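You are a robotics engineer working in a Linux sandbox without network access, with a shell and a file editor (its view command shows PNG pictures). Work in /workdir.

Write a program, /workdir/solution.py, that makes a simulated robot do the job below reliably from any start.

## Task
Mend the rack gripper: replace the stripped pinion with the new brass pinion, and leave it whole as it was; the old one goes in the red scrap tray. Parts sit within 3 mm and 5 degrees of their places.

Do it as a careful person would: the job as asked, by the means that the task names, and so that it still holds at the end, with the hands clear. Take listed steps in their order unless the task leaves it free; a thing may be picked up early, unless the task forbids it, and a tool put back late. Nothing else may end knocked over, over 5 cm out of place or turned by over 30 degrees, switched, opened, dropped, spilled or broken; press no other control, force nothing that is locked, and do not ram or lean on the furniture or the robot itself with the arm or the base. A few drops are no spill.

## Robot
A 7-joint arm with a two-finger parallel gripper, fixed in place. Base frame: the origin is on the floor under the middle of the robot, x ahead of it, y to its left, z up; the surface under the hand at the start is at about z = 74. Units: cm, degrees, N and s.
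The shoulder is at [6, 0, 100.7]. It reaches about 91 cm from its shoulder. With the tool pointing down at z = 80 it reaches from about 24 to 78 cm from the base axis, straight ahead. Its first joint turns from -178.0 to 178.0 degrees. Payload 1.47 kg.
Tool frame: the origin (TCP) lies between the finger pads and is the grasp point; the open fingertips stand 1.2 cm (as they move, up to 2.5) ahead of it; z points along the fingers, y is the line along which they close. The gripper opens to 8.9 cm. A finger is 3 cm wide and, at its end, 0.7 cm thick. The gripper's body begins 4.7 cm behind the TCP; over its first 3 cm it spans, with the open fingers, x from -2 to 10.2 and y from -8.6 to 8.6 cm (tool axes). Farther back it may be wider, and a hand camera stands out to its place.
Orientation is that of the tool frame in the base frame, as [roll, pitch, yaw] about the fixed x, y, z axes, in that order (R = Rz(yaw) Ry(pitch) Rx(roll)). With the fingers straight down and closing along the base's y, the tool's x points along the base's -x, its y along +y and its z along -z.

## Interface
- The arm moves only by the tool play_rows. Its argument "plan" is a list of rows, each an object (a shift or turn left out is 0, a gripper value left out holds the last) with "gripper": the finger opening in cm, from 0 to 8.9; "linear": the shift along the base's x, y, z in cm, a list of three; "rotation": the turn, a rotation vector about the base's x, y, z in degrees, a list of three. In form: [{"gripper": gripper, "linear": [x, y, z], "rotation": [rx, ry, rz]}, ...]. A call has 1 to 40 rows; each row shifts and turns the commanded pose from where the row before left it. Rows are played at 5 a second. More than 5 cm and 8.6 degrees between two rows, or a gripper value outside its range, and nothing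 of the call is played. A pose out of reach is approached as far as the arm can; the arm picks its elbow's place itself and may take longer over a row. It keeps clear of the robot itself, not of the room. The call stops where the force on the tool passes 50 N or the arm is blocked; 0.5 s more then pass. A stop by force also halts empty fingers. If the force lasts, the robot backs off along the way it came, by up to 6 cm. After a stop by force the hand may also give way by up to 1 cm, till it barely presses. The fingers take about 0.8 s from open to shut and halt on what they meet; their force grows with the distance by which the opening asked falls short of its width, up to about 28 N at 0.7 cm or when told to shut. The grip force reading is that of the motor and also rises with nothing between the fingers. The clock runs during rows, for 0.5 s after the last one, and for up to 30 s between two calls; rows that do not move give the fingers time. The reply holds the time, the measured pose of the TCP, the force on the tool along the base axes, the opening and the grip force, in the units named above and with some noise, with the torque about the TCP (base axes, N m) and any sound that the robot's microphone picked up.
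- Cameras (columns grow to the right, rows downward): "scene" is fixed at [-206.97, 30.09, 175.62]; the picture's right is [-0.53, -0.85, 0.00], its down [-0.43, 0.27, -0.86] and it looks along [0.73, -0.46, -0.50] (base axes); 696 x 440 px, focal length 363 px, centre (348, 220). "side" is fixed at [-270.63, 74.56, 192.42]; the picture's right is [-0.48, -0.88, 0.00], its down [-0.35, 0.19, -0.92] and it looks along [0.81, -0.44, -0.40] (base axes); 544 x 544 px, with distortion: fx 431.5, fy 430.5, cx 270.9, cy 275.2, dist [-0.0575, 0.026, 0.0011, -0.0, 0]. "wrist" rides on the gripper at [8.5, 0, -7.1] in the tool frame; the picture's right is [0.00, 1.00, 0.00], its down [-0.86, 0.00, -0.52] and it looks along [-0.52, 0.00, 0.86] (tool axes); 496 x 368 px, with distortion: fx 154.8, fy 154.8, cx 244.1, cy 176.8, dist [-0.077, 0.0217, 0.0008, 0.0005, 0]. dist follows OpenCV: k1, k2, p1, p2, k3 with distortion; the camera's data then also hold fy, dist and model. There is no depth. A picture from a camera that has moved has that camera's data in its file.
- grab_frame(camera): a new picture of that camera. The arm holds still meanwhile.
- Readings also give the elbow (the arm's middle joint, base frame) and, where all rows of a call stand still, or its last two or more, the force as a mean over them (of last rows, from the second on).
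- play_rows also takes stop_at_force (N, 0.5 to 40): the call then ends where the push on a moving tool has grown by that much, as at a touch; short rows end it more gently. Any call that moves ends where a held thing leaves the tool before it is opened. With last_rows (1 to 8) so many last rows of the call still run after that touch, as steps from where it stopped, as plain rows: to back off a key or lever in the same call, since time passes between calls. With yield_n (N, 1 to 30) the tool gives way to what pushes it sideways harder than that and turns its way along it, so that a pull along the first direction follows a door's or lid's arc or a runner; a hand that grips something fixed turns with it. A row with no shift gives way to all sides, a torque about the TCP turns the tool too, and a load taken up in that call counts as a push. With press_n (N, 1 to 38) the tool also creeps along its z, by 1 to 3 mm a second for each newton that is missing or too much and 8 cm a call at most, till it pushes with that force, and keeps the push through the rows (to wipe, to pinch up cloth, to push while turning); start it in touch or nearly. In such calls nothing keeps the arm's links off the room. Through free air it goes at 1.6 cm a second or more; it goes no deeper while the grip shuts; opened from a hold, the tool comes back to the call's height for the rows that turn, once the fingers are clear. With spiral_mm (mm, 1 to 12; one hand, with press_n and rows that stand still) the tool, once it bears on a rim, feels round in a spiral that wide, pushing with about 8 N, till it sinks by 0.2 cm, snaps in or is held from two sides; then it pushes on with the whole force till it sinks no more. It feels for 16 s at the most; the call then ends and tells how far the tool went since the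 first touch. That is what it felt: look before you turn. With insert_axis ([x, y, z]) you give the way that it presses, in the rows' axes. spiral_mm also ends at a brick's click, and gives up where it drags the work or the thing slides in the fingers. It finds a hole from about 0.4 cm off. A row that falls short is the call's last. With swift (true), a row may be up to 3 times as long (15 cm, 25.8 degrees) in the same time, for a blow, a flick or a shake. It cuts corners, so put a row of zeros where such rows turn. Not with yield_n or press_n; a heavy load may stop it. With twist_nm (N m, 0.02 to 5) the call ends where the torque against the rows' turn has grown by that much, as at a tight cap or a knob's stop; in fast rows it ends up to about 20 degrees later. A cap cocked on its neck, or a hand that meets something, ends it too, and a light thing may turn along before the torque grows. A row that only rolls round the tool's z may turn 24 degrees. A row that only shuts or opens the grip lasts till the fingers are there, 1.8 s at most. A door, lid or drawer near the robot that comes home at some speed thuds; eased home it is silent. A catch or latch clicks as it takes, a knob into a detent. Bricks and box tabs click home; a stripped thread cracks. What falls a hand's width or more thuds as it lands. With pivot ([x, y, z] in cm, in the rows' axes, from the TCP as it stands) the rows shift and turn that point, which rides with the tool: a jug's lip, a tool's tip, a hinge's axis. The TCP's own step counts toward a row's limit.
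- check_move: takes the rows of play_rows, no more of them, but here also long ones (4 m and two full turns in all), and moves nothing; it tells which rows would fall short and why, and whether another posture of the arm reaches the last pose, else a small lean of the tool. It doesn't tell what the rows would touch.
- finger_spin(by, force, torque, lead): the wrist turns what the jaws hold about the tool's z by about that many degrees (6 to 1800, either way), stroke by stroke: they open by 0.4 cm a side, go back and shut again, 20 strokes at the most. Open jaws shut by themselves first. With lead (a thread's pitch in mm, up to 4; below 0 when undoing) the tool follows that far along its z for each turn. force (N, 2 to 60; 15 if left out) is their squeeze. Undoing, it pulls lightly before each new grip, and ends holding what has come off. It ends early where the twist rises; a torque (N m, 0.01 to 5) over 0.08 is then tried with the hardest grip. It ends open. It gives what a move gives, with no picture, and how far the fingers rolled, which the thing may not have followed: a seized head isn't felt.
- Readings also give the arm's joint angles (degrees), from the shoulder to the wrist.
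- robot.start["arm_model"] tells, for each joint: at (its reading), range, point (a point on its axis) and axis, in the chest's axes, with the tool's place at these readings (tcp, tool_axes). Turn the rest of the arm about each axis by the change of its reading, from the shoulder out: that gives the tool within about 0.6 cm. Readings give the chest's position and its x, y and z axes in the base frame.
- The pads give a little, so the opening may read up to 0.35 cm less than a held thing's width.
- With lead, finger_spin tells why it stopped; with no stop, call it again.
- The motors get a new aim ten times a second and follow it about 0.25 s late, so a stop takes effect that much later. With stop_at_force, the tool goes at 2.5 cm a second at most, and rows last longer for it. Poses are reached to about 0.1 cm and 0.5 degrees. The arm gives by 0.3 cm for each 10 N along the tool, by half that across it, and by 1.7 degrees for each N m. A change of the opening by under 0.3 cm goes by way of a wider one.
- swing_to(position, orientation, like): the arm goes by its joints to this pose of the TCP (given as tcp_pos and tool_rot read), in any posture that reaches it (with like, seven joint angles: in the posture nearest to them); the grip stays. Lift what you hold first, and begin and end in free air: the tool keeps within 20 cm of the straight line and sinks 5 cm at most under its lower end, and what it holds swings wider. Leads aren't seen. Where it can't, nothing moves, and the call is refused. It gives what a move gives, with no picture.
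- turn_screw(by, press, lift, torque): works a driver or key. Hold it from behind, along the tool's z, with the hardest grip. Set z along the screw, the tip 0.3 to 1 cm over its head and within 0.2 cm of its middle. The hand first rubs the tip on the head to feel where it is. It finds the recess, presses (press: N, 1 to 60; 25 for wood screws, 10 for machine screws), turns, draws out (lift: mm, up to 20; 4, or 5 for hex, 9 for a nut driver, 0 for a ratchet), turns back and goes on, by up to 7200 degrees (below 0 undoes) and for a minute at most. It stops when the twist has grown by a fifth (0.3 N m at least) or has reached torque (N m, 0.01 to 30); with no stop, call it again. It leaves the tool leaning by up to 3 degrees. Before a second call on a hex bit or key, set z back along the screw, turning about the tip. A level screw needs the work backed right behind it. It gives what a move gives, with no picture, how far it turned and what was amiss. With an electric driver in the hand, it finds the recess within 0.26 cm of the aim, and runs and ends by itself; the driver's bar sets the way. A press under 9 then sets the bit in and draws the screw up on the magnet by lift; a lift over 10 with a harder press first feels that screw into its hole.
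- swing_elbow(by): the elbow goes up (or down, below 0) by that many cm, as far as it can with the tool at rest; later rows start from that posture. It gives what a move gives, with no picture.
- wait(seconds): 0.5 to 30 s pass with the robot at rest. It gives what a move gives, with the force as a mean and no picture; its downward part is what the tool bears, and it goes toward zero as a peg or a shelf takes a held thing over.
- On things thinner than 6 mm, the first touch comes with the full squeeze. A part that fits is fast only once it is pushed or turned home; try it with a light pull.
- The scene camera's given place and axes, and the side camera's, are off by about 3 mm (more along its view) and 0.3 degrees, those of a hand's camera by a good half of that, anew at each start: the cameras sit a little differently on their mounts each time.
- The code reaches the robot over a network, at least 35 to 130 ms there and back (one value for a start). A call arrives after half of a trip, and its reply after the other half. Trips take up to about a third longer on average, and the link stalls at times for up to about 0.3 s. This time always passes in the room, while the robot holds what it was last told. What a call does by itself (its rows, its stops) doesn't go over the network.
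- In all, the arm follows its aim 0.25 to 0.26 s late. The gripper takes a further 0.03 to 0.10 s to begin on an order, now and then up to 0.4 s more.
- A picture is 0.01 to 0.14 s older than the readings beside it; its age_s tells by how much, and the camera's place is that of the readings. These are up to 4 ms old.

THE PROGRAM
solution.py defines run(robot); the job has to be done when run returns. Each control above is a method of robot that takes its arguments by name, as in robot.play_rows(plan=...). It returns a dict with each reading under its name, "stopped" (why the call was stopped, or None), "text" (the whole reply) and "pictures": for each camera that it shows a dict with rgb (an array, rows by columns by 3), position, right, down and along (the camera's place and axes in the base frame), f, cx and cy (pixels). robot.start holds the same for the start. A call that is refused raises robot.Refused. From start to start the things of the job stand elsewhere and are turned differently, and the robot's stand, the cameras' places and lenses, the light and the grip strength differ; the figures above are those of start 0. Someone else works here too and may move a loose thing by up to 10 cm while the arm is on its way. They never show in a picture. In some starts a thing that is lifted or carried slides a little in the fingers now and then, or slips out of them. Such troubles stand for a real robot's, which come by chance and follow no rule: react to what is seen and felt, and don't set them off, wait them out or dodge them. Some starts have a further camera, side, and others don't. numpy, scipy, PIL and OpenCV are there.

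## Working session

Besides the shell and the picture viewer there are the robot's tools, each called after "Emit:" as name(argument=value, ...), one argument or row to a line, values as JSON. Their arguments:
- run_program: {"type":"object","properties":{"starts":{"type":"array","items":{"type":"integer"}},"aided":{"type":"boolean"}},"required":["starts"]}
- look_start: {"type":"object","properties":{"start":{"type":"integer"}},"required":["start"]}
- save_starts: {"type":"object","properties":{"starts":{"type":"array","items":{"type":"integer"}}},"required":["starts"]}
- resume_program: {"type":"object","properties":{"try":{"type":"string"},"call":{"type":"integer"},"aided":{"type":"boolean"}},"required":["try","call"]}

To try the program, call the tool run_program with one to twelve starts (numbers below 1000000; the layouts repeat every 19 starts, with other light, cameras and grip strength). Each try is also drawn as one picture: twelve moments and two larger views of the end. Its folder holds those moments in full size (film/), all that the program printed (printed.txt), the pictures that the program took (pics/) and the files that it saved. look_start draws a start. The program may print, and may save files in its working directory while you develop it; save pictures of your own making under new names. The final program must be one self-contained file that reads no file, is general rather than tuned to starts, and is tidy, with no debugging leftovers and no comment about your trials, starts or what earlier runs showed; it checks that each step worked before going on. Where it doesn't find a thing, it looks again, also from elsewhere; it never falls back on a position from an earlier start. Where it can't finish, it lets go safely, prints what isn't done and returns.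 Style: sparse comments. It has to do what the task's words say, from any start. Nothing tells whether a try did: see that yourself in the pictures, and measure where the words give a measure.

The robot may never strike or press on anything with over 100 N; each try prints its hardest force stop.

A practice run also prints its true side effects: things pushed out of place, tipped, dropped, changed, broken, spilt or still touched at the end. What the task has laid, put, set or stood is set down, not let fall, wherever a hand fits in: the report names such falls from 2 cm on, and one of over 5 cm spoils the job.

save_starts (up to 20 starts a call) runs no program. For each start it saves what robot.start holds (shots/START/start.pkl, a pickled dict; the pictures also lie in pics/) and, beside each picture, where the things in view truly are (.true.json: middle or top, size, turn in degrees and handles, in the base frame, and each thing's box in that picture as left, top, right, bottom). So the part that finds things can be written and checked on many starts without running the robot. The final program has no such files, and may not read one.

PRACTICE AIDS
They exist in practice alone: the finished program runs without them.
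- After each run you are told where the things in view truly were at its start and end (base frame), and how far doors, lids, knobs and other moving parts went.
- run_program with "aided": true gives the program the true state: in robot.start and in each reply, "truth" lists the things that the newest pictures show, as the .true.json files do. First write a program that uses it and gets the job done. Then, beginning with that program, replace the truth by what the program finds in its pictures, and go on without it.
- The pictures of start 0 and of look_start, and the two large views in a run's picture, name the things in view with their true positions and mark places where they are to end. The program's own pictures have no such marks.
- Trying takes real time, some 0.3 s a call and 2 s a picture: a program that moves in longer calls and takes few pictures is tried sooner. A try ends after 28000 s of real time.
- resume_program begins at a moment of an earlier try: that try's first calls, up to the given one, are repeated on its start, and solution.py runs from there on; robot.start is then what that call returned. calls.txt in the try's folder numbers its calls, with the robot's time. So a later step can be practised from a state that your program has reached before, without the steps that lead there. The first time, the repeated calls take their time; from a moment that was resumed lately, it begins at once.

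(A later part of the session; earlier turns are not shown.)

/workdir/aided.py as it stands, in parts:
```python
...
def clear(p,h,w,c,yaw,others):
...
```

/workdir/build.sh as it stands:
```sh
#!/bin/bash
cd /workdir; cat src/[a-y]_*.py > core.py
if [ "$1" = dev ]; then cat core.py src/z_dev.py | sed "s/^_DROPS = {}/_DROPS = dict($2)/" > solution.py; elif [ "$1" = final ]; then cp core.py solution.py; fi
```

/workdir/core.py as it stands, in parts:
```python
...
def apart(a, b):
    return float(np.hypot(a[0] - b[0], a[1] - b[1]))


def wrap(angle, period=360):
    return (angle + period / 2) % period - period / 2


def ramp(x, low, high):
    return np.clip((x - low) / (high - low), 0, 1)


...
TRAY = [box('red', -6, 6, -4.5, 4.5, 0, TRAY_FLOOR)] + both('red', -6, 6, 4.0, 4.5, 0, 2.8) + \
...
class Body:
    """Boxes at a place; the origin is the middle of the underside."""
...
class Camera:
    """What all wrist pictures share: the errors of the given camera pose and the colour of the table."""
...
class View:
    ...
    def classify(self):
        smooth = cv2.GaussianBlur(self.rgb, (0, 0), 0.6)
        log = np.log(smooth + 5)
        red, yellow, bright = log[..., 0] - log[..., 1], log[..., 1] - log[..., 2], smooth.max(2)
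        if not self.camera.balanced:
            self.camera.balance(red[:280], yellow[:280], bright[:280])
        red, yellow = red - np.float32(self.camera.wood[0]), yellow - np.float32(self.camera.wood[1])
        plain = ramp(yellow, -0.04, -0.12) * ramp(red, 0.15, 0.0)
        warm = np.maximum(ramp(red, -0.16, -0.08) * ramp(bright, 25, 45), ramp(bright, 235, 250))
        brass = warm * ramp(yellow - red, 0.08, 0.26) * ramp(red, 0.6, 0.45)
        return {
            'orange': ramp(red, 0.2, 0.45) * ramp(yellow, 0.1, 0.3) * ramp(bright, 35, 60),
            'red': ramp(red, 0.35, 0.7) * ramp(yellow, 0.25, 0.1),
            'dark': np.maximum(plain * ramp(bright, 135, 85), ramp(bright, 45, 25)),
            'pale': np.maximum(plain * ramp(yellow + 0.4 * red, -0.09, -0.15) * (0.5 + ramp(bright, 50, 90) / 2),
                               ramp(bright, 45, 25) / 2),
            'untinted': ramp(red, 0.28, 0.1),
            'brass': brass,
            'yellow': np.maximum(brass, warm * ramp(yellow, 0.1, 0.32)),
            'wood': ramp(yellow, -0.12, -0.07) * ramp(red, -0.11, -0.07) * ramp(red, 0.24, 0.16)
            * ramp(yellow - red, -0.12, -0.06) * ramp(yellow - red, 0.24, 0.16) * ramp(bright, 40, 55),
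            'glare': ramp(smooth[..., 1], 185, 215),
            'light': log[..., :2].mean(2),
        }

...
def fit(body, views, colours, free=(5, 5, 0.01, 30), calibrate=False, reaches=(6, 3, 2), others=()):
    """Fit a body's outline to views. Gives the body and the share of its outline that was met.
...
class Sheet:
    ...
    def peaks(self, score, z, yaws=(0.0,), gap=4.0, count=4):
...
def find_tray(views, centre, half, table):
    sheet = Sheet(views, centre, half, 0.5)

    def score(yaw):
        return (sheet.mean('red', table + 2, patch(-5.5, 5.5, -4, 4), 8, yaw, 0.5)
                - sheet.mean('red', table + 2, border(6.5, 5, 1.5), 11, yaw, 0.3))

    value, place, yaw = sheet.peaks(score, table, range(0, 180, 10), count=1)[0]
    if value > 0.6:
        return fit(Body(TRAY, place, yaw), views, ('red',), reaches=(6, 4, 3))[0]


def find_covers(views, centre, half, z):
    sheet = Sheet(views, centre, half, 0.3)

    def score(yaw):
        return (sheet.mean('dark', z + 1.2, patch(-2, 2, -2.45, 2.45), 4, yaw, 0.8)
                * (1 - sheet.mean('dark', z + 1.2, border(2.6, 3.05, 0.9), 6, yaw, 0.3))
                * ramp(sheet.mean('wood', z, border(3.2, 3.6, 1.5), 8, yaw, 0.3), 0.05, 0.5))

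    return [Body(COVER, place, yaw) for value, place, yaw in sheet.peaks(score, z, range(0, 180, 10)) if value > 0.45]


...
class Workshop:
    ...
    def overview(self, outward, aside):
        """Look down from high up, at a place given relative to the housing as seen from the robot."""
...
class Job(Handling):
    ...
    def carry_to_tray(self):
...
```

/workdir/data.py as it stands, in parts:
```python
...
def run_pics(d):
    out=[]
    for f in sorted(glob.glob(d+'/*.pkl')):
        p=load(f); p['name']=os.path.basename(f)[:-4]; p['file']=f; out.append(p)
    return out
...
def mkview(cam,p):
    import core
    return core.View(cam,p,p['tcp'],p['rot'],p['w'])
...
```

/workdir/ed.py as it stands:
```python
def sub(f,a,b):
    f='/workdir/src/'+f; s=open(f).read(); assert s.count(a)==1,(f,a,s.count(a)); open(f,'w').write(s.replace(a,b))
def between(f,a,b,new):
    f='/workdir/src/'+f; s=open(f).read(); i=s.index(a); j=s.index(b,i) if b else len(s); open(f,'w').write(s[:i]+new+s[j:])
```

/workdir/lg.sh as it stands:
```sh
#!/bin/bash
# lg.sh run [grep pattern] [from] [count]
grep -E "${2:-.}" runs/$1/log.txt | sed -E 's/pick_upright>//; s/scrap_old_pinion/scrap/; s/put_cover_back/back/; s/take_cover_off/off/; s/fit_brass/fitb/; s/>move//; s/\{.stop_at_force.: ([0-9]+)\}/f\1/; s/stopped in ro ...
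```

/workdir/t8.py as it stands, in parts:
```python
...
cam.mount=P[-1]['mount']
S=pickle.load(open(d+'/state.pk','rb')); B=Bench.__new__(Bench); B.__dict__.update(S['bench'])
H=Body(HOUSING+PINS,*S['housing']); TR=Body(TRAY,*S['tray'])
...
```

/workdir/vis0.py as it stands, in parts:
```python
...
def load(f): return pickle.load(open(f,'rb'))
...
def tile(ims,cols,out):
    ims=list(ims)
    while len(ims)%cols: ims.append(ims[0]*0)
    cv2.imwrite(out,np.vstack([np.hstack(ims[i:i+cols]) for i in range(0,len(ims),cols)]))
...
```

Emit:
run_program(
  starts=[48,49,50,51,52,53,54,55,56],
  aided=true,
)

```text
start 48: the program ran to its end; ended at 364 s after 245 calls; force stops 0; side effects: none; picture: runs/028_start48/film.png
truly, at the start (base frame, cm): brass pinion middle [21.1, 36.9, 75.0], turned -58.0 degrees; gear cover middle [30.3, 52.9, 80.3], turned -45.0 degrees; stripped pinion middle [30.3, 52.9, 79.6], turned -45.0 degrees; red scrap tray top [14.0, 63.5, 74.4], turned -45.0 degrees; red lead middle [55.6, 11.8, 74.3]; red plug middle [61.2, 21.1, 74.6], turned -45.0 degrees; red plug middle [64.9, 17.4, 74.6], turned -45.0 degrees; white plug middle [68.3, 14.0, 74.6], turned -45.0 degrees; black gripper jaw middle [34.4, 49.7, 80.4], slid to 0.0 (shut 0.0, open 2.0)
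truly, at the end (base frame, cm): gear cover middle [30.3, 52.9, 80.3], turned -45.0 degrees; stripped pinion middle [13.8, 63.3, 75.4], turned -30.0 degrees; red scrap tray top [14.0, 63.5, 74.4], turned -45.0 degrees; black gripper jaw middle [34.4, 49.7, 80.4], slid to -0.0 (shut 0.0, open 2.0); grey gripper jaw middle [26.1, 56.1, 80.4], slid to -0.0 (shut 0.0, open 2.0); red scrap tray middle [14.0, 63.5, 75.4], turned -45.0 degrees; gripper leaflet middle [50.8, 75.2, 87.3], turned -52.0 degrees
truly, parts that move: black gripper jaw slides from 0 (shut) to 20 (open) mm: 0 at the start, 0 to 0 on the way, -0 at the end; grey gripper jaw slides from 0 (shut) to 20 (open) mm: 0 at the start, 0 to 0 on the way, -0 at the end
Trying to fit the brass pinion: the brass pinion has been moved.
Trying to fit the brass pinion: the brass pinion slipped out of the fingers.
  pose brass pic 22 [26.5 34.9 75.2] tilt 90 q 0.68 | true ([26.4, 34.7, 75.4], 90)
  pose brass pic 25 [28.8 34.8 75. ] tilt 0 q 0.81 | true ([28.8, 34.8, 75.0], 0)
Trying to fit the brass pinion: the brass pinion slipped out of the fingers.
  pose brass pic 30 [28.8 34.8 75. ] tilt 0 q 0.82 | true ([28.8, 34.7, 75.0], 0)
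Trying to fit the brass pinion: the brass pinion slipped out of the fingers.
  pose brass pic 35 [27.8 31.9 75. ] tilt 0 q 0.86 | true ([27.8, 31.9, 75.0], 0)
  teeth -1.9 clarity 0.81 rise 0.0
Trying to put the cover back: the cover slipped out of the fingers.
  pose cover pic 44 [21.1 47.6 74.8] tilt 0 q 0.93 | true ([21.1, 47.5, 74.8], 0)
  pose cover pic 47 [16.7 45.6 74.8] tilt 0 q 0.90 | true ([16.7, 45.5, 74.8], 0)
  held cover [ 0.06  0.05 -0.06] 0.4
  cover rise -0.12 0.85
Done: the brass pinion is fitted, the cover is back on and the stripped pinion is in the tray.
calls 245 pics 52 cpu 47 t 363.9 housing [30.26 52.91 73.95] 314.9 seat [30.35 52.85 79.45]

start 49: the program ran to its end; ended at 143 s after 99 calls; force stops 0; side effects: none; picture: runs/028_start49/film.png
truly, at the start (base frame, cm): brass pinion middle [32.1, 45.5, 75.0], turned -170.0 degrees; gear cover middle [40.9, 49.4, 80.3], turned -45.0 degrees; red scrap tray top [24.6, 60.0, 74.4], turned -45.0 degrees; grey gripper jaw middle [36.7, 52.5, 80.4], slid to 0.0 (shut 0.0, open 2.0); red scrap tray middle [24.6, 60.0, 75.4], turned -45.0 degrees; black gripper jaw middle [45.0, 46.2, 80.4], slid to 0.0 (shut 0.0, open 2.0)
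truly, at the end (base frame, cm): gear cover middle [40.9, 49.4, 80.3], turned -45.0 degrees; stripped pinion middle [24.6, 60.0, 75.4], turned -30.0 degrees; red scrap tray top [24.6, 60.0, 74.4], turned -45.0 degrees; black gripper jaw middle [45.0, 46.2, 80.4], slid to 0.0 (shut 0.0, open 2.0); grey gripper jaw middle [36.7, 52.5, 80.4], slid to 0.0 (shut 0.0, open 2.0); gripper leaflet middle [51.7, 70.4, 87.3], turned -59.0 degrees; red scrap tray middle [24.6, 60.0, 75.4], turned -45.0 degrees
truly, parts that move: grey gripper jaw slides from 0 (shut) to 20 (open) mm: 0 at the start, 0 to 0 on the way, 0 at the end; black gripper jaw slides from 0 (shut) to 20 (open) mm: 0 at the start, 0 to 0 on the way, 0 at the end
  teeth 1.1 clarity 0.79 rise 0.0
  held cover [-0.03  0.    0.01] 0.2
  cover rise -0.04 0.94
Done: the brass pinion is fitted, the cover is back on and the stripped pinion is in the tray.
calls 99 pics 21 cpu 19 t 143.3 housing [40.87 49.37 74.  ] 315.0 seat [40.9  49.33 79.5 ]

start 50: the program ran to its end; ended at 154 s after 97 calls; force stops 0; side effects: none; picture: runs/028_start50/film.png
truly, at the start (base frame, cm): brass pinion middle [25.6, 49.9, 75.0], turned -175.0 degrees; gear cover middle [26.7, 63.5, 80.3], turned -45.0 degrees; stripped pinion middle [26.7, 63.5, 79.6], turned -45.0 degrees; red scrap tray top [10.5, 74.1, 74.4], turned -45.0 degrees; red lead middle [52.1, 22.4, 74.3]; red plug middle [57.7, 31.7, 74.6], turned -45.0 degrees; red plug middle [61.4, 28.0, 74.6], turned -45.0 degrees; white plug middle [64.8, 24.6, 74.6], turned -45.0 degrees
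truly, at the end (base frame, cm): gear cover middle [26.7, 63.5, 80.3], turned -45.0 degrees; stripped pinion middle [10.5, 74.2, 75.4], turned -23.0 degrees; red scrap tray top [10.5, 74.1, 74.4], turned -45.0 degrees; black gripper jaw middle [30.9, 60.3, 80.4], slid to 0.0 (shut 0.0, open 2.0); grey gripper jaw middle [22.6, 66.7, 80.4], slid to 0.0 (shut 0.0, open 2.0); red scrap tray middle [10.5, 74.1, 75.4], turned -45.0 degrees; gripper leaflet middle [39.0, 91.4, 87.3], turned -38.0 degrees
truly, parts that move: black gripper jaw slides from 0 (shut) to 20 (open) mm: 0 at the start, 0 to 0 on the way, 0 at the end; grey gripper jaw slides from 0 (shut) to 20 (open) mm: 0 at the start, 0 to 0 on the way, 0 at the end
  teeth 1.1 clarity 0.80 rise 0.0
  held cover [-0.02 -0.03 -0.  ] -0.3
  cover rise -0.08 0.90
Done: the brass pinion is fitted, the cover is back on and the stripped pinion is in the tray.
calls 97 pics 23 cpu 22 t 153.6 housing [26.73 63.49 74.04] 314.9 seat [26.77 63.43 79.54]

start 51: the program ran to its end; ended at 209 s after 132 calls; force stops 0; side effects: none; picture: runs/028_start51/film.png
truly, at the start (base frame, cm): brass pinion middle [35.7, 43.4, 75.0], turned -84.0 degrees; gear cover middle [19.7, 56.4, 80.3], turned -45.0 degrees; red scrap tray top [14.7, 44.5, 74.4], turned -29.0 degrees; red plug middle [50.6, 24.6, 74.6], turned -45.0 degrees; red lead middle [45.0, 15.3, 74.3]; red plug middle [54.3, 20.9, 74.6], turned -45.0 degrees; white plug middle [57.7, 17.5, 74.6], turned -45.0 degrees; black gripper jaw middle [23.8, 53.3, 80.4], slid to 0.0 (shut 0.0, open 2.0)
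truly, at the end (base frame, cm): gear cover middle [19.7, 56.4, 80.3], turned -45.0 degrees; stripped pinion middle [14.8, 44.6, 75.4], turned -142.0 degrees; red scrap tray top [14.7, 44.5, 74.4], turned -29.0 degrees; black gripper jaw middle [23.8, 53.3, 80.4], slid to -0.0 (shut 0.0, open 2.0); grey gripper jaw middle [15.5, 59.6, 80.4], slid to -0.0 (shut 0.0, open 2.0); gripper leaflet middle [30.9, 75.8, 87.3], turned -37.0 degrees; red scrap tray middle [14.7, 44.5, 75.4], turned -29.0 degrees
truly, parts that move: black gripper jaw slides from 0 (shut) to 20 (open) mm: 0 at the start, 0 to 0 on the way, -0 at the end; grey gripper jaw slides from 0 (shut) to 20 (open) mm: 0 at the start, 0 to 0 on the way, -0 at the end
Trying to put the stripped pinion in the tray: the scrap tray could not be reached.
  pose strip pic 19 [-7.2 57.8 75. ] tilt 0 q 0.62 | true ([-7.4, 57.9, 75.0], 0)
  teeth -3.0 clarity 0.79 rise 0.0
  held cover [-0.07  0.03  0.02] 0.0
  cover rise -0.08 0.90
Done: the brass pinion is fitted, the cover is back on and the stripped pinion is in the tray.
calls 132 pics 30 cpu 38 t 209.2 housing [19.65 56.42 73.95] 315.0 seat [19.73 56.37 79.45]

start 52: the program ran to its end; ended at 144 s after 97 calls; force stops 0; side effects: none; picture: runs/028_start52/film.png
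truly, at the start (base frame, cm): brass pinion middle [37.3, 32.8, 75.0], turned -22.0 degrees; gear cover middle [23.2, 52.9, 80.3], turned -45.0 degrees; red scrap tray top [6.9, 63.5, 74.4], turned -45.0 degrees; red scrap tray middle [6.9, 63.5, 75.4], turned -45.0 degrees; grey gripper jaw middle [19.0, 56.1, 80.4], slid to 0.0 (shut 0.0, open 2.0)
truly, at the end (base frame, cm): gear cover middle [23.2, 52.9, 80.3], turned -45.0 degrees; stripped pinion middle [7.1, 63.5, 75.4], turned -30.0 degrees; red scrap tray top [6.9, 63.5, 74.4], turned -45.0 degrees; black gripper jaw middle [27.3, 49.7, 80.4], slid to 0.0 (shut 0.0, open 2.0); grey gripper jaw middle [19.0, 56.1, 80.4], slid to 0.0 (shut 0.0, open 2.0); gripper leaflet middle [32.0, 70.8, 87.3], turned -50.0 degrees; red scrap tray middle [6.9, 63.5, 75.4], turned -45.0 degrees
truly, parts that move: grey gripper jaw slides from 0 (shut) to 20 (open) mm: 0 at the start, 0 to 0 on the way, 0 at the end; black gripper jaw slides from 0 (shut) to 20 (open) mm: 0 at the start, 0 to 0 on the way, 0 at the end
  teeth 1.5 clarity 0.76 rise 0.0
  held cover [-0.13  0.    0.01] 0.1
  cover rise -0.08 0.84
Done: the brass pinion is fitted, the cover is back on and the stripped pinion is in the tray.
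calls 97 pics 21 cpu 19 t 143.8 housing [23.19 52.89 73.98] 315.1 seat [23.24 52.84 79.48]

start 53: the program ran to its end; ended at 250 s after 156 calls; force stops 0; side effects: none; picture: runs/028_start53/film.png
truly, at the start (base frame, cm): brass pinion middle [54.5, 6.5, 75.0], turned 10.0 degrees; gear cover middle [48.8, 11.0, 80.3], turned -90.0 degrees; red scrap tray top [44.8, 30.0, 74.4], turned -90.0 degrees; red plug middle [48.2, -33.4, 74.6], turned -90.0 degrees; black gripper jaw middle [49.5, 5.8, 80.4], slid to 0.0 (shut 0.0, open 2.0); red lead middle [37.7, -36.0, 74.3]; red plug middle [48.2, -38.6, 74.6], turned -90.0 degrees; white plug middle [48.2, -43.4, 74.6], turned -90.0 degrees
truly, at the end (base frame, cm): gear cover middle [48.8, 11.0, 80.3], turned -90.0 degrees; stripped pinion middle [44.9, 29.8, 75.4], turned -60.0 degrees; red scrap tray top [44.8, 30.0, 74.4], turned -90.0 degrees; grey gripper jaw middle [48.1, 16.2, 80.4], slid to -0.0 (shut 0.0, open 2.0); black gripper jaw middle [49.5, 5.8, 80.4], slid to -0.0 (shut 0.0, open 2.0); gripper leaflet middle [68.8, 19.3, 87.3], turned -91.0 degrees; red scrap tray middle [44.8, 30.0, 75.4], turned -90.0 degrees
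truly, parts that move: black gripper jaw slides from 0 (shut) to 20 (open) mm: 0 at the start, 0 to 0 on the way, -0 at the end; grey gripper jaw slides from 0 (shut) to 20 (open) mm: 0 at the start, 0 to 0 on the way, -0 at the end
Trying to fit the brass pinion: the brass pinion does not stand free where it was.
  pose brass pic 18 [54.6  6.5 75. ] tilt 0 q 0.82 | true ([54.5, 6.5, 75.0], 0)
  pose brass pic 21 [54.7 -7.  75. ] tilt 0 q 0.73 | true ([54.8, -7.0, 75.0], 0)
  teeth 0.1 clarity 0.80 rise 0.0
  held cover [-0.1   0.    0.01] -0.0
  cover rise -0.05 0.79
Done: the brass pinion is fitted, the cover is back on and the stripped pinion is in the tray.
calls 156 pics 30 cpu 38 t 250.3 housing [48.8  11.   73.98] 270.0 seat [48.83 10.96 79.48]

start 54: the program ran to its end; ended at 146 s after 100 calls; force stops 0; side effects: none; picture: runs/028_start54/film.png
truly, at the start (base frame, cm): brass pinion middle [16.2, 45.7, 75.0], turned -93.0 degrees; gear cover middle [33.8, 49.4, 80.3], turned -45.0 degrees; red scrap tray top [17.5, 60.0, 74.4], turned -45.0 degrees; grey gripper jaw middle [29.6, 52.5, 80.4], slid to 0.0 (shut 0.0, open 2.0); red scrap tray middle [17.5, 60.0, 75.4], turned -45.0 degrees; black gripper jaw middle [38.0, 46.2, 80.4], slid to 0.0 (shut 0.0, open 2.0)
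truly, at the end (base frame, cm): gear cover middle [33.8, 49.4, 80.3], turned -45.0 degrees; stripped pinion middle [17.3, 60.2, 75.4], turned -30.0 degrees; red scrap tray top [17.5, 60.0, 74.4], turned -45.0 degrees; black gripper jaw middle [38.0, 46.2, 80.4], slid to -0.0 (shut 0.0, open 2.0); grey gripper jaw middle [29.6, 52.5, 80.4], slid to -0.0 (shut 0.0, open 2.0); gripper leaflet middle [53.2, 67.0, 87.3], turned -45.0 degrees; red scrap tray middle [17.5, 60.0, 75.4], turned -45.0 degrees
truly, parts that move: grey gripper jaw slides from 0 (shut) to 20 (open) mm: 0 at the start, 0 to 0 on the way, -0 at the end; black gripper jaw slides from 0 (shut) to 20 (open) mm: 0 at the start, 0 to 0 on the way, -0 at the end
  teeth 0.6 clarity 0.80 rise 0.1
  held cover [ 0.11  0.   -0.16] -0.5
  cover rise -0.04 0.85
Done: the brass pinion is fitted, the cover is back on and the stripped pinion is in the tray.
calls 100 pics 21 cpu 19 t 145.6 housing [33.8  49.36 74.01] 315.0 seat [33.85 49.29 79.51]

start 55: the program ran to its end; ended at 158 s after 109 calls; force stops 0; side effects: none; picture: runs/028_start55/film.png
truly, at the start (base frame, cm): brass pinion middle [50.9, 47.8, 75.0], turned 82.0 degrees; gear cover middle [37.3, 45.8, 80.3], turned -45.0 degrees; red scrap tray top [31.3, 36.1, 74.4], turned 165.0 degrees; grey gripper jaw middle [33.2, 49.0, 80.4], slid to 0.0 (shut 0.0, open 2.0); black gripper jaw middle [41.5, 42.6, 80.4], slid to 0.0 (shut 0.0, open 2.0); red scrap tray middle [31.3, 36.1, 75.4], turned 165.0 degrees; gripper leaflet middle [56.0, 65.9, 87.3], turned -44.0 degrees
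truly, at the end (base frame, cm): gear cover middle [37.3, 45.8, 80.3], turned -45.0 degrees; stripped pinion middle [31.2, 36.1, 75.4], turned 7.0 degrees; red scrap tray top [31.3, 36.1, 74.4], turned 165.0 degrees; black gripper jaw middle [41.5, 42.6, 80.4], slid to 0.0 (shut 0.0, open 2.0); grey gripper jaw middle [33.2, 49.0, 80.4], slid to 0.0 (shut 0.0, open 2.0); red scrap tray middle [31.3, 36.1, 75.4], turned 165.0 degrees; gripper leaflet middle [56.0, 65.9, 87.3], turned -44.0 degrees
truly, parts that move: grey gripper jaw slides from 0 (shut) to 20 (open) mm: 0 at the start, 0 to 0 on the way, 0 at the end; black gripper jaw slides from 0 (shut) to 20 (open) mm: 0 at the start, 0 to 0 on the way, 0 at the end
  teeth 0.1 clarity 0.79 rise 0.1
  held cover [-0.03 -0.05 -0.04] -0.2
  cover rise -0.07 0.76
Done: the brass pinion is fitted, the cover is back on and the stripped pinion is in the tray.
calls 109 pics 24 cpu 24 t 158.2 housing [37.33 45.83 74.02] 314.9 seat [37.4  45.75 79.52]

start 56: the program ran to its end; ended at 143 s after 97 calls; force stops 0; side effects: none; picture: runs/028_start56/film.png
truly, at the start (base frame, cm): brass pinion middle [8.5, 50.9, 75.0], turned 49.0 degrees; gear cover middle [23.2, 60.0, 80.3], turned -45.0 degrees; red scrap tray top [6.9, 70.6, 74.4], turned -45.0 degrees; black gripper jaw middle [27.3, 56.8, 80.4], slid to 0.0 (shut 0.0, open 2.0); grey gripper jaw middle [19.0, 63.1, 80.4], slid to 0.0 (shut 0.0, open 2.0)
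truly, at the end (base frame, cm): gear cover middle [23.2, 60.0, 80.3], turned -45.0 degrees; stripped pinion middle [8.7, 68.4, 75.4], turned -59.0 degrees; red scrap tray top [6.9, 70.6, 74.4], turned -45.0 degrees; black gripper jaw middle [27.3, 56.8, 80.4], slid to 0.0 (shut 0.0, open 2.0); grey gripper jaw middle [19.0, 63.1, 80.4], slid to 0.0 (shut 0.0, open 2.0); red scrap tray middle [6.9, 70.6, 75.4], turned -45.0 degrees; gripper leaflet middle [37.4, 86.3, 87.3], turned -54.0 degrees
truly, parts that move: black gripper jaw slides from 0 (shut) to 20 (open) mm: 0 at the start, 0 to 0 on the way, 0 at the end; grey gripper jaw slides from 0 (shut) to 20 (open) mm: 0 at the start, 0 to 0 on the way, 0 at the end
  teeth -1.6 clarity 0.80 rise 0.1
  held cover [-0.05  0.01  0.01] -0.2
  cover rise -0.07 0.90
Done: the brass pinion is fitted, the cover is back on and the stripped pinion is in the tray.
calls 97 pics 21 cpu 18 t 143.4 housing [23.2  59.97 73.99] 314.9 seat [23.24 59.92 79.49]
```

```bash
cd /workdir && ./lg.sh 028_start51 . 28 40; ls runs/028_start51/*.pkl | head -24; cat data.py | head -60
```

```text
27 off>grip_seated>close_on>settle>shift 1  t 47.4 at [19.74,56.49,82.04] [-180.0,0.0,135.0] F [0.7,-0.1,0.4] w 6.68 J [58,33,21,100,-15,50,-49]   
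28 off>grip_seated>close_on>settle>shift 1  t 48.2 at [19.65,56.41,82.01] [-180.0,0.0,135.0] F [0.0,0.2,0.1] w 6.68 J [58,32,21,100,-15,50,-49]   
29 off>grip_seated>close_on>grip 1  t 50.0 at [19.66,56.42,82.04] [-180.0,0.0,135.0] F [0.1,-1.3,-0.7] w 5.28 J [58,32,21,100,-15,50,-49]   
   PIC 12 off-held_cover [('gear cover',[-0.04,0.01,1.74],-45.0,0),('stripped pinion',[-0.04,0.01,2.44],-45.0,0)]
31 off>pull>shift 9 f22 t 52.6 at [19.6,56.48,83.66] [-180.0,0.0,135.0] F [-0.4,-0.4,-0.7] w 5.28 J [58,31,22,99,-14,52,-50]  pop 
32 off>park>travel>go 2  t 54.4 at [19.54,56.47,87.1] [-179.9,0.0,135.0] F [-0.6,-0.5,-1.4] w 5.28 J [57,28,23,97,-13,57,-50]   
33 off>park>travel>go 7  t 56.4 at [4.56,56.48,87.1] [-180.0,0.1,135.0] F [0.0,-0.1,-0.5] w 5.28 J [68,26,27,102,-14,56,-34]   
34 off>park>set_down>lower 19 f5 t 60.7 at [4.52,56.47,78.2] [-180.0,0.0,135.0] F [-0.4,-0.1,-0.2] w 5.28 J [70,35,24,105,-19,45,-31]   
35 off>park>set_down>shift 18 f4 t 64.2 at [4.56,56.54,76.53] [-180.0,0.0,135.0] F [0.1,0.8,0.6] w 5.28 J [72,36,22,105,-19,43,-31] STOP15 the force on the tool 
36 off>park>set_down>release 1  t 65.2 at [4.56,56.54,76.53] [-180.0,0.0,135.0] F [-0.2,0.2,0.5] w 6.63 J [72,36,22,105,-19,43,-31]   
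37 off>park>set_down>release>shift 5  t 66.7 at [4.55,56.55,80.54] [-180.0,0.0,135.0] F [-0.2,-0.5,-0.5] w 6.63 J [70,32,24,104,-17,47,-32]   
38 scrap>pick_loose>grip_seated>approach>travel>go 4  t 68.2 at [4.6,56.56,86.55] [-180.0,0.0,135.0] F [-0.4,-0.2,-0.4] w 6.63 J [69,27,26,102,-14,55,-34]   
39 scrap>pick_loose>grip_seated>approach>travel>go 4  t 69.6 at [19.6,56.4,86.58] [-179.9,-0.1,105.1] F [-1.7,1.0,0.2] w 2.8 J [61,28,18,98,-10,56,-22]   
40 scrap>pick_loose>grip_seated>approach>lower 4 f5 t 70.9 at [19.68,56.3,85.0] [-180.0,0.0,105.0] F [0.1,0.0,0.0] w 2.8 J [61,29,18,99,-11,54,-22]   
41 scrap>pick_loose>grip_seated>close_on>lower 6 f5 t 72.7 at [19.59,56.4,82.31] [-180.0,0.0,105.0] F [-0.2,0.0,0.3] w 2.8 J [61,32,18,100,-12,50,-21]   
42 scrap>pick_loose>grip_seated>close_on>settle>shift 1  t 73.4 at [19.73,56.4,82.18] [-180.0,0.0,105.0] F [-0.2,0.6,0.5] w 2.8 J [61,32,18,100,-12,50,-21]   
43 scrap>pick_loose>grip_seated>close_on>settle>shift 1  t 74.2 at [19.59,56.39,82.18] [-180.0,0.0,105.0] F [-0.4,-1.6,-0.4] w 2.8 J [61,32,18,100,-12,50,-21]   
44 scrap>pick_loose>grip_seated>close_on>settle>shift 1  t 74.9 at [19.62,56.48,82.1] [-180.0,0.0,105.0] F [0.2,-0.6,-0.2] w 2.8 J [61,32,18,100,-12,50,-21]   
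45 scrap>pick_loose>grip_seated>close_on>settle>shift 1  t 75.7 at [19.73,56.4,82.1] [-180.0,0.0,105.0] F [-1.3,-0.2,-0.6] w 2.8 J [61,32,18,100,-12,50,-21]   
46 scrap>pick_loose>grip_seated>close_on>settle>shift 1  t 76.4 at [19.73,56.41,82.1] [-180.0,0.0,105.0] F [0.4,0.5,0.1] w 2.8 J [61,32,18,100,-12,50,-21]   
47 scrap>pick_loose>grip_seated>close_on>grip 1  t 77.6 at [19.69,56.41,82.11] [-180.0,0.0,105.0] F [0.0,-0.7,-0.4] w 1.49 J [61,32,18,100,-12,50,-21]   
48 scrap>pick_loose>pull>shift 12 f22 t 80.5 at [19.59,56.39,84.52] [-180.0,0.0,105.0] F [0.3,0.8,0.0] w 1.49 J [61,30,18,99,-11,53,-21]   
49 scrap>carry_to_tray>travel>go 1  t 83.2 at [19.67,56.45,84.87] [-180.0,0.0,105.0] F [0.7,0.2,0.0] w 1.49 J [61,30,18,99,-11,54,-21]   
50 scrap>carry_to_tray>travel>go 6  t 85.0 at [15.06,44.39,84.73] [-180.0,0.0,105.0] F [0.1,0.0,-0.1] w 1.49 J [56,7,22,130,-4,43,-24]   
51 scrap>carry_to_tray>lower 7 f5 t 87.0 at [15.02,44.31,81.83] [-180.0,0.0,105.0] F [0.9,-0.1,0.3] w 1.49 J [56,11,22,132,-7,38,-22]   
   PIC 13 scrap-carry_to_tray [('stripped pinion',[0.09,0.0,2.53],-45.0,0)]
53 scrap>carry_to_tray>travel>go 2  t 90.6 at [12.54,45.42,81.69] [-180.0,0.0,105.0] F [-0.4,0.1,0.3] w 1.49 J [59,12,23,130,-8,39,-18]   
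54 scrap>carry_to_tray>lower 1 f5 t 91.4 at [12.56,45.39,81.69] [-180.0,0.0,105.0] F [-0.3,-0.5,-0.2] w 1.49 J [59,12,23,130,-8,39,-18]   
   PIC 14 scrap-carry_to_tray [('stripped pinion',[0.03,-0.06,2.49],-45.0,0)]
56 scrap>carry_to_tray>travel>go 1  t 94.9 at [14.8,44.57,81.76] [-180.0,0.0,105.0] F [0.4,1.0,-1.0] w 1.49 J [56,11,22,131,-7,38,-21]   
57 scrap>carry_to_tray>lower 1 f5 t 95.7 at [14.92,44.63,81.82] [-180.0,0.0,105.0] F [-0.1,0.3,-0.4] w 1.49 J [56,12,22,131,-7,39,-21]   
   PIC 15 scrap-carry_to_tray [('stripped pinion',[-0.02,-0.03,2.52],-45.0,0)]
59 scrap>carry_to_tray>travel>go 2  t 98.8 at [12.31,44.21,81.8] [-180.0,0.0,105.0] F [-0.9,-1.4,0.7] w 1.49 J [58,10,24,133,-7,38,-18]   
60 scrap>carry_to_tray>lower 1 f5 t 99.5 at [12.32,44.22,81.79] [-180.0,0.0,105.0] F [-0.7,-0.6,0.8] w 1.49 J [58,10,24,133,-7,38,-18]   
   PIC 16 scrap-carry_to_tray [('stripped pinion',[0.08,0.0,2.49],-45.0,0)]
62 empty_hand>pull>shift 13 f22 t 103.4 at [12.27,44.1,84.13] [-180.0,0.0,105.0] F [0.0,0.1,0.4] w 1.49 J [58,7,24,132,-4,42,-20]   
63 empty_hand>park>travel>go 10  t 107.0 at [-7.33,57.64,81.0] [-179.8,-0.3,37.9] F [-0.1,-0.1,-1.0] w 1.49 J [91,34,15,98,-11,49,72]   
64 empty_hand>park>set_down>lower 5 f5 t 108.5 at [-7.32,57.75,78.98] [-179.7,-0.2,38.0] F [0.9,-0.5,0.0] w 1.49 J [91,36,14,98,-12,47,72]   
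65 empty_hand>park>set_down>shift 18 f4 t 111.7 at [-7.42,57.84,77.51] [-179.8,-0.2,38.0] F [0.5,0.2,1.0] w 1.49 J [91,38,14,97,-12,46,73] STOP13 the force on the tool 
66 empty_hand>park>set_down>release 1  t 112.6 at [-7.42,57.85,77.5] [-179.8,-0.2,38.0] F [0.2,0.1,-0.3] w 2.81 J [91,38,14,97,-12,46,73]   
runs/028_start51/00_start.pkl
runs/028_start51/01_survey-find_gripper.pkl
runs/028_start51/02_survey-find_gripper.pkl
runs/028_start51/03_survey-find_gripper.pkl
runs/028_start51/04_survey-find_gripper.pkl
runs/028_start51/05_survey-overview.pkl
runs/028_start51/06_survey-overview.pkl
runs/028_start51/07_survey-measure_housing.pkl
runs/028_start51/08_survey-measure_housing.pkl
runs/028_start51/09_survey-measure_housing.pkl
runs/028_start51/10_survey-measure_housing.pkl
runs/028_start51/11_survey-measure_housing.pkl
runs/028_start51/12_take_cover_off-held_cover.pkl
runs/028_start51/13_scrap_old_pinion-carry_to_tray.pkl
runs/028_start51/14_scrap_old_pinion-carry_to_tray.pkl
runs/028_start51/15_scrap_old_pinion-carry_to_tray.pkl
runs/028_start51/16_scrap_old_pinion-carry_to_tray.pkl
runs/028_start51/17_scrap_old_pinion-locate-examine-view_over.pkl
runs/028_start51/18_scrap_old_pinion-locate-examine-view_aslant.pkl
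runs/028_start51/19_scrap_old_pinion-locate-examine-view_aslant.pkl
runs/028_start51/20_scrap_old_pinion-carry_to_tray.pkl
runs/028_start51/21_scrap_old_pinion.pkl
runs/028_start51/22_fit_brass-pick_upright-view_over.pkl
runs/028_start51/23_fit_brass-pick_upright.pkl
from vis0 import *
import glob,os
def dirv(a): return np.array([np.cos(np.radians(a)),np.sin(np.radians(a)),0])
def run_pics(d):
    out=[]
    for f in sorted(glob.glob(d+'/*.pkl')):
        p=load(f); p['name']=os.path.basename(f)[:-4]; p['file']=f; out.append(p)
    return out
def T(p,name):
    for t in p.get('truth') or []:
        if t['name']==name and 'centre' in t: return t
def mkview(cam,p):
    import core
    return core.View(cam,p,p['tcp'],p['rot'],p['w'])
def draw(view,body,colours,others=(),scale=5,half=70,reach=2,centre=None):
    import core
    e=core.outline(body,view,colours,others)
    c=view.project(body.world(np.mean([(b[1]+b[2])/2 for b in body.boxes],0)) if centre is None else centre).round().astype(int)
    x0,y0=c[0]-half,c[1]-half
    im=cv2.warpAffine(view.picture['rgb'][:,:,::-1].copy(),np.float32([[scale,0,-x0*scale],[0,scale,-y0*scale]]),(2*half*scale,2*half*scale),flags=cv2.INTER_CUBIC)
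    if len(e[0])>3:
        for q in view.project(body.world(e[1])): cv2.circle(im,tuple(((q-[x0,y0])*scale).round().astype(int).tolist()),2,(0,255,0),-1)
        for q in core.trace(body,view,e,reach)[1]: cv2.circle(im,tuple(((q-[x0,y0])*scale).round().astype(int).tolist()),1,(255,0,255),-1)
    return im
def panes(part,views,c,R,bodies,sc=3):
    import core
    S=core.Silhouettes(part,views,c,bodies); out=[]
    line=np.arange(-S.HALF,S.HALF+1)*S.STEP; grid=np.stack(np.broadcast_arrays(line,line[:,None],0.0),-1)
    for v,(eye,frame,ev),(m,_) in zip(views,S.panes,S.masks(c,R)):
        rgb=cv2.resize(v.sample(v.rgb,c+grid@frame.T)[:,:,::-1].astype('u1'),None,fx=sc,fy=sc)
        e=cv2.cvtColor(cv2.resize(((ev+1)*127).astype('u1'),None,fx=sc,fy=sc),cv2.COLOR_GRAY2BGR)
        cs=cv2.findContours(cv2.resize(m,None,fx=sc,fy=sc,interpolation=0),cv2.RETR_LIST,cv2.CHAIN_APPROX_NONE)[0]
        cv2.drawContours(e,cs,-1,(0,200,0),1); out+=[rgb,e]
    return out
```

```bash
cd /workdir && cat > t13.py <<'EOF'
from data import *
import core
from core import *
P=[p for p in run_pics('runs/028_start51') if 0] if 0 else None
ims=[]
cam=Camera()
s=load('runs/028_start51/05_survey-overview.pkl'); mkview(cam,s)
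for i in (13,14,15,16):
    p=load(glob.glob(f'runs/028_start51/{i}_*.pkl')[0]); v=mkview(cam,p); cam.mount=p['mount']
    t=find_tray([v],np.array([14.7,44.5,74.]),15,73.95)
    print(i,t and (t.origin,t.yaw))
    ims.append(p['rgb'][:,:,::-1].copy()); 
    ims.append(cv2.cvtColor((v.maps['red']*255).astype('u1'),cv2.COLOR_GRAY2BGR))
tile(ims[:4],2,'tmp/a.png')
EOF
python3 t13.py
```

```text
13 (array([15.96405935, 42.69659444, 73.94948402]), 48.013650717195354)
14 (array([14.75053441, 44.57338511, 73.94486427]), 151.04866552198544)
15 (array([14.95014408, 42.80368706, 73.95152866]), 57.67538144552802)
16 (array([14.75823235, 44.59710687, 73.94581765]), 151.1410425770746)
```

View /workdir/tmp/a.png

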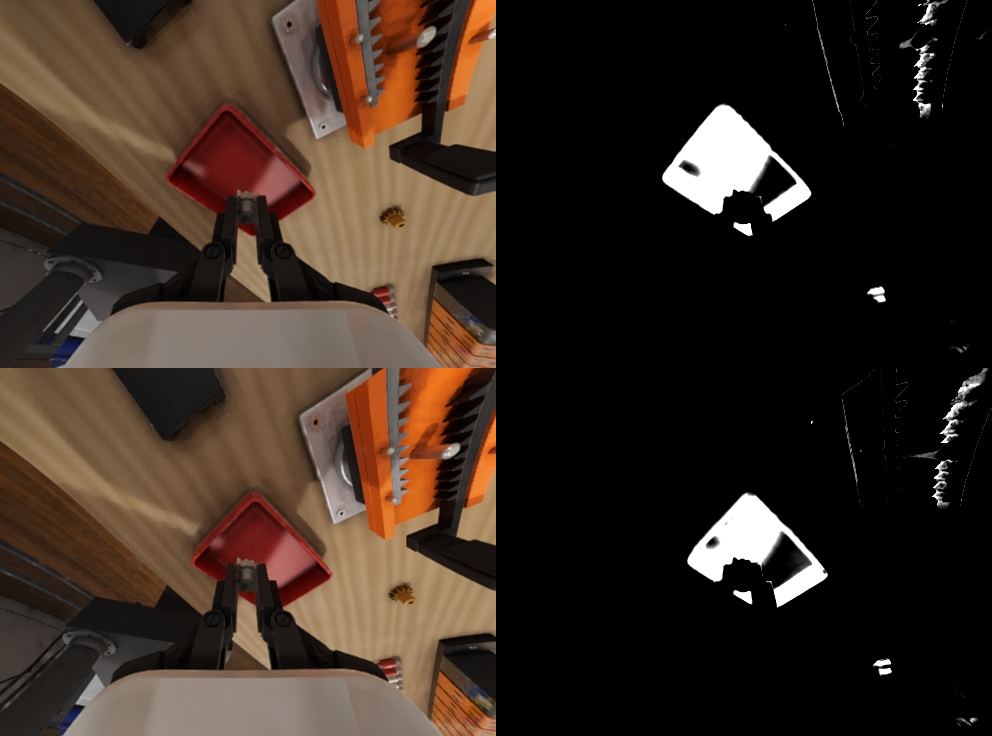

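```bash
cd /workdir && cat > tmp/p2.py <<'EOF'
from ed import *
sub('b_view.py', "'red': ramp(red, 0.35, 0.7) * ramp(yellow, 0.25, 0.1),", "'red': ramp(red - 0.7 * np.minimum(yellow, 0), 0.3, 0.6) * ramp(yellow, 0.25, 0.1),")
between('c_find.py', "    value, place, yaw = sheet.peaks(score, table, range(0, 180, 10), count=1)[0]", "def find_covers", '''    fits = []
    for yaws in (range(0, 60, 10), range(60, 120, 10), range(120, 180, 10)):
        value, place, yaw = sheet.peaks(score, table, yaws, count=1)[0]
        if value > 0.6:
            fits.append(fit(Body(TRAY, place, yaw), views, ('red',), reaches=(6, 4, 3)))
    body, share = max(fits, key=lambda f: f[1], default=(None, 0))
    return body if share > 0.3 else None


''')
EOF
PYTHONPATH=. python3 tmp/p2.py && ./build.sh && cat > t13.py <<'EOF'
from data import *
import core,sys,pickle
from core import *
from multiprocessing import Pool
_fit=core.fit
L=[]
def f2(*a,**k):
    r=_fit(*a,**k); L.append(round(r[1],2)); return r
core.fit=f2
def one(d):
    cam=Camera(); out=[]
    fs=sorted(glob.glob(d+'/*.pkl'))
    sv=[load(f) for f in fs if 'find_gripper' in f][-2:]+[load(f) for f in fs if 'survey-overview' in f]
    V=[mkview(cam,p) for p in sv]
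    tr=[t for p in sv for t in p['truth'] if t['name']=='red scrap tray' and 'centre' in t][0]
    st=pickle.load(open(d+'/state.pk','rb')); h=st['housing'][0]
    def rep(t): 
        s='None' if t is None else '%.1f/%.0f'%(apart(t.origin,tr['centre']),wrap(t.yaw-tr['yaw'],180))
        out.append(s+str(L[:])); L.clear()
    rep(find_tray(V,h,40,h[2]))
    rep(find_tray(V[-1:],h,40,h[2]))
    for f in fs:
        if 'carry_to_tray' in f:
            p=load(f); v=mkview(cam,p); cam.mount=p['mount']; rep(find_tray([v],np.array(tr['centre']),15,h[2]))
    return d[5:]+' '+' '.join(out).replace('np.float64','').replace('(','').replace(')','')
cv2.setNumThreads(1)
with Pool(2) as p:
    for r in p.imap(one,sys.argv[1:]): print(r)
EOF
OMP_NUM_THREADS=1 python3 t13.py runs/02[678]_*
```

```text
026_start19 0.6/1[0.14, 0.73, 0.72] 0.8/1[0.55, 0.55, 0.62] 0.1/0[0.51, 0.07, 0.66]
026_start22 0.2/0[0.16, 0.79, 0.78] 1.9/-85[0.49, 0.45, 0.19] 0.1/0[0.5, 0.24, 0.81]
026_start24 0.5/-0[0.11, 0.64, 0.63] 2.1/20[0.27, 0.0, 0.3]
026_start25 0.2/1[0.13, 0.77, 0.77] 0.0/0[0.1, 0.5, 0.61] 0.1/0[0.05, 0.21, 0.69] 0.2/-0[0.07, 0.21, 0.66] 0.1/0[0.16, 0.12, 0.69]
027_start38 0.2/-0[0.14, 0.7, 0.71] 0.2/1[0.6, 0.62, 0.78] 0.1/-0[0.0, 0.12, 0.72]
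027_start39 0.1/1[0.11, 0.69, 0.69] 0.2/1[0.1, 0.1, 0.46] 0.1/0[0.32, 0.35, 0.72]
027_start40 0.1/0[0.12, 0.78, 0.78] 0.5/2[0.1, 0.11, 0.38] 0.2/0[0.59, 0.28, 0.73]
027_start41 0.2/-0[0.14, 0.7, 0.7] 1.5/-85[0.55, 0.54, 0.0] 0.1/-0[0.41, 0.33, 0.7]
027_start42 0.2/-0[0.12, 0.84, 0.83] 0.5/-0[0.65, 0.64, 0.74] 0.1/0[0.35, 0.41, 0.73]
027_start43 0.1/1[0.11, 0.68, 0.69] 0.3/1[0.36, 0.4, 0.54] 0.1/-0[0.42, 0.35, 0.71]
027_start44 0.3/0[0.12, 0.62, 0.62] 1.2/15[0.1, 0.12, 0.4] 0.1/-0[0.29, 0.39, 0.65]
027_start45 0.1/0[0.12, 0.8, 0.8] None[] 0.0/0[0.06, 0.18, 0.78]
027_start46 0.1/-0[0.14, 0.79, 0.78] 0.2/0[0.54, 0.52, 0.58] 0.1/0[0.43, 0.2, 0.69]
027_start47 0.2/0[0.14, 0.74, 0.75] 2.0/-89[0.5, 0.48, 0.34] 0.0/0[0.41, 0.14, 0.71]
028_start48 0.1/0[0.1, 0.63, 0.67] 1.5/-84[0.1, 0.37, 0.32] 0.1/0[0.0, 0.4, 0.67]
028_start49 0.2/0[0.14, 0.78, 0.77] 0.1/-0[0.6, 0.59, 0.69] 0.1/1[0.59, 0.32, 0.69]
028_start50 0.3/-0[0.2, 0.71, 0.71] None[] 0.0/-0[0.23, 0.48, 0.85]
028_start51 0.3/0[0.64, 0.15, 0.76] 0.2/-0[0.72, 0.12, 0.85] 0.1/0[0.5, 0.0, 0.75] 0.1/0[0.55, 0.24, 0.86] 0.1/0[0.54, 0.0, 0.78] 0.1/0[0.04, 0.28, 0.78] 0.1/0[0.55, 0.0, 0.78]
028_start52 0.1/1[0.12, 0.69, 0.72] 1.3/15[0.0, 0.0, 0.45] 0.1/0[0.38, 0.36, 0.64]
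028_start53 0.3/0[0.06, 0.75, 0.66] 0.2/1[0.42, 0.59, 0.47] 0.0/0[0.41, 0.68, 0.37]
028_start54 0.0/1[0.13, 0.73, 0.75] 0.3/3[0.5, 0.51, 0.57] 0.1/-0[0.0, 0.34, 0.73]
028_start55 0.1/1[0.8, 0.12, 0.8] 0.1/2[0.78, 0.12, 0.79] 2.6/-90[0.5, 0.5, 0.42] 0.2/0[0.88, 0.11, 0.85] 0.1/0[0.8, 0.06, 0.82] 0.1/0[0.81, 0.52, 0.83]
028_start56 0.2/0[0.11, 0.82, 0.81] None[] 0.1/0[0.41, 0.29, 0.77]
```

```bash
cd /workdir && cat > tmp/v.py <<'EOF'
from data import *
import core
from core import *
cam=Camera(); ims=[]
d='runs/028_start55'
mkview(cam,load(glob.glob(d+'/*survey-overview.pkl')[0]))
for f in sorted(glob.glob(d+'/*carry_to_tray.pkl'))[:2]:
    p=load(f); v=mkview(cam,p); cam.mount=p['mount']
    ims.append(p['rgb'][:,:,::-1].copy()); ims.append(cv2.cvtColor((v.maps['red']*255).astype('u1'),cv2.COLOR_GRAY2BGR))
    print(f,p['tcp'],fit(Body(TRAY,[31.3,36.1,74],165),[v],('red',),reaches=(6,4,3))[1])
tile(ims,2,'tmp/a.png')
EOF
PYTHONPATH=. python3 tmp/v.py
```

```text
Traceback (most recent call last):
  File "/workdir/tmp/v.py", line 1, in <module>
    from data import *
  File "/workdir/data.py", line 1, in <module>
    from vis0 import *
  File "/workdir/vis0.py", line 1, in <module>
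    import numpy as np, cv2, pickle
ModuleNotFoundError: No module named 'cv2'
```

View /workdir/tmp/a.png

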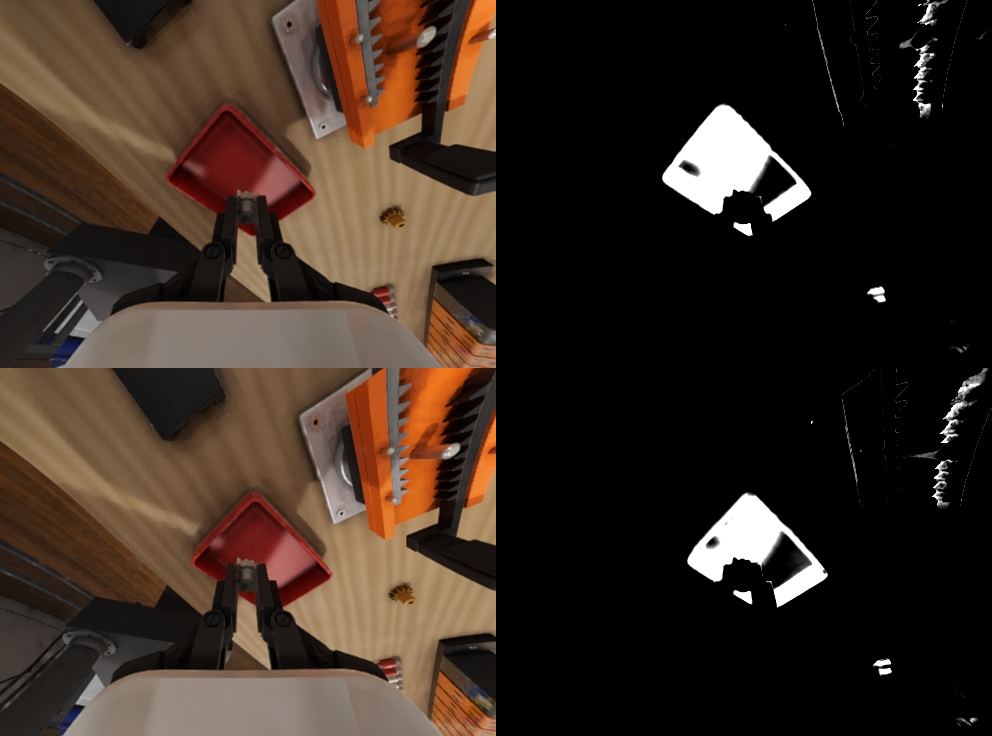

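```bash
cd /workdir && cat > py.sh <<'EOF'
#!/bin/bash
cd /workdir; OMP_NUM_THREADS=1 PYTHONPATH=/workdir:$PYTHONPATH python3 "$@"
EOF
chmod +x py.sh; ./py.sh tmp/v.py
```

```text
runs/028_start55/11_scrap_old_pinion-carry_to_tray.pkl [31.22 35.99 81.35] 0.5110132158590308
runs/028_start55/14_scrap_old_pinion-carry_to_tray.pkl [31.21 36.17 81.83] 0.8222222222222222
```

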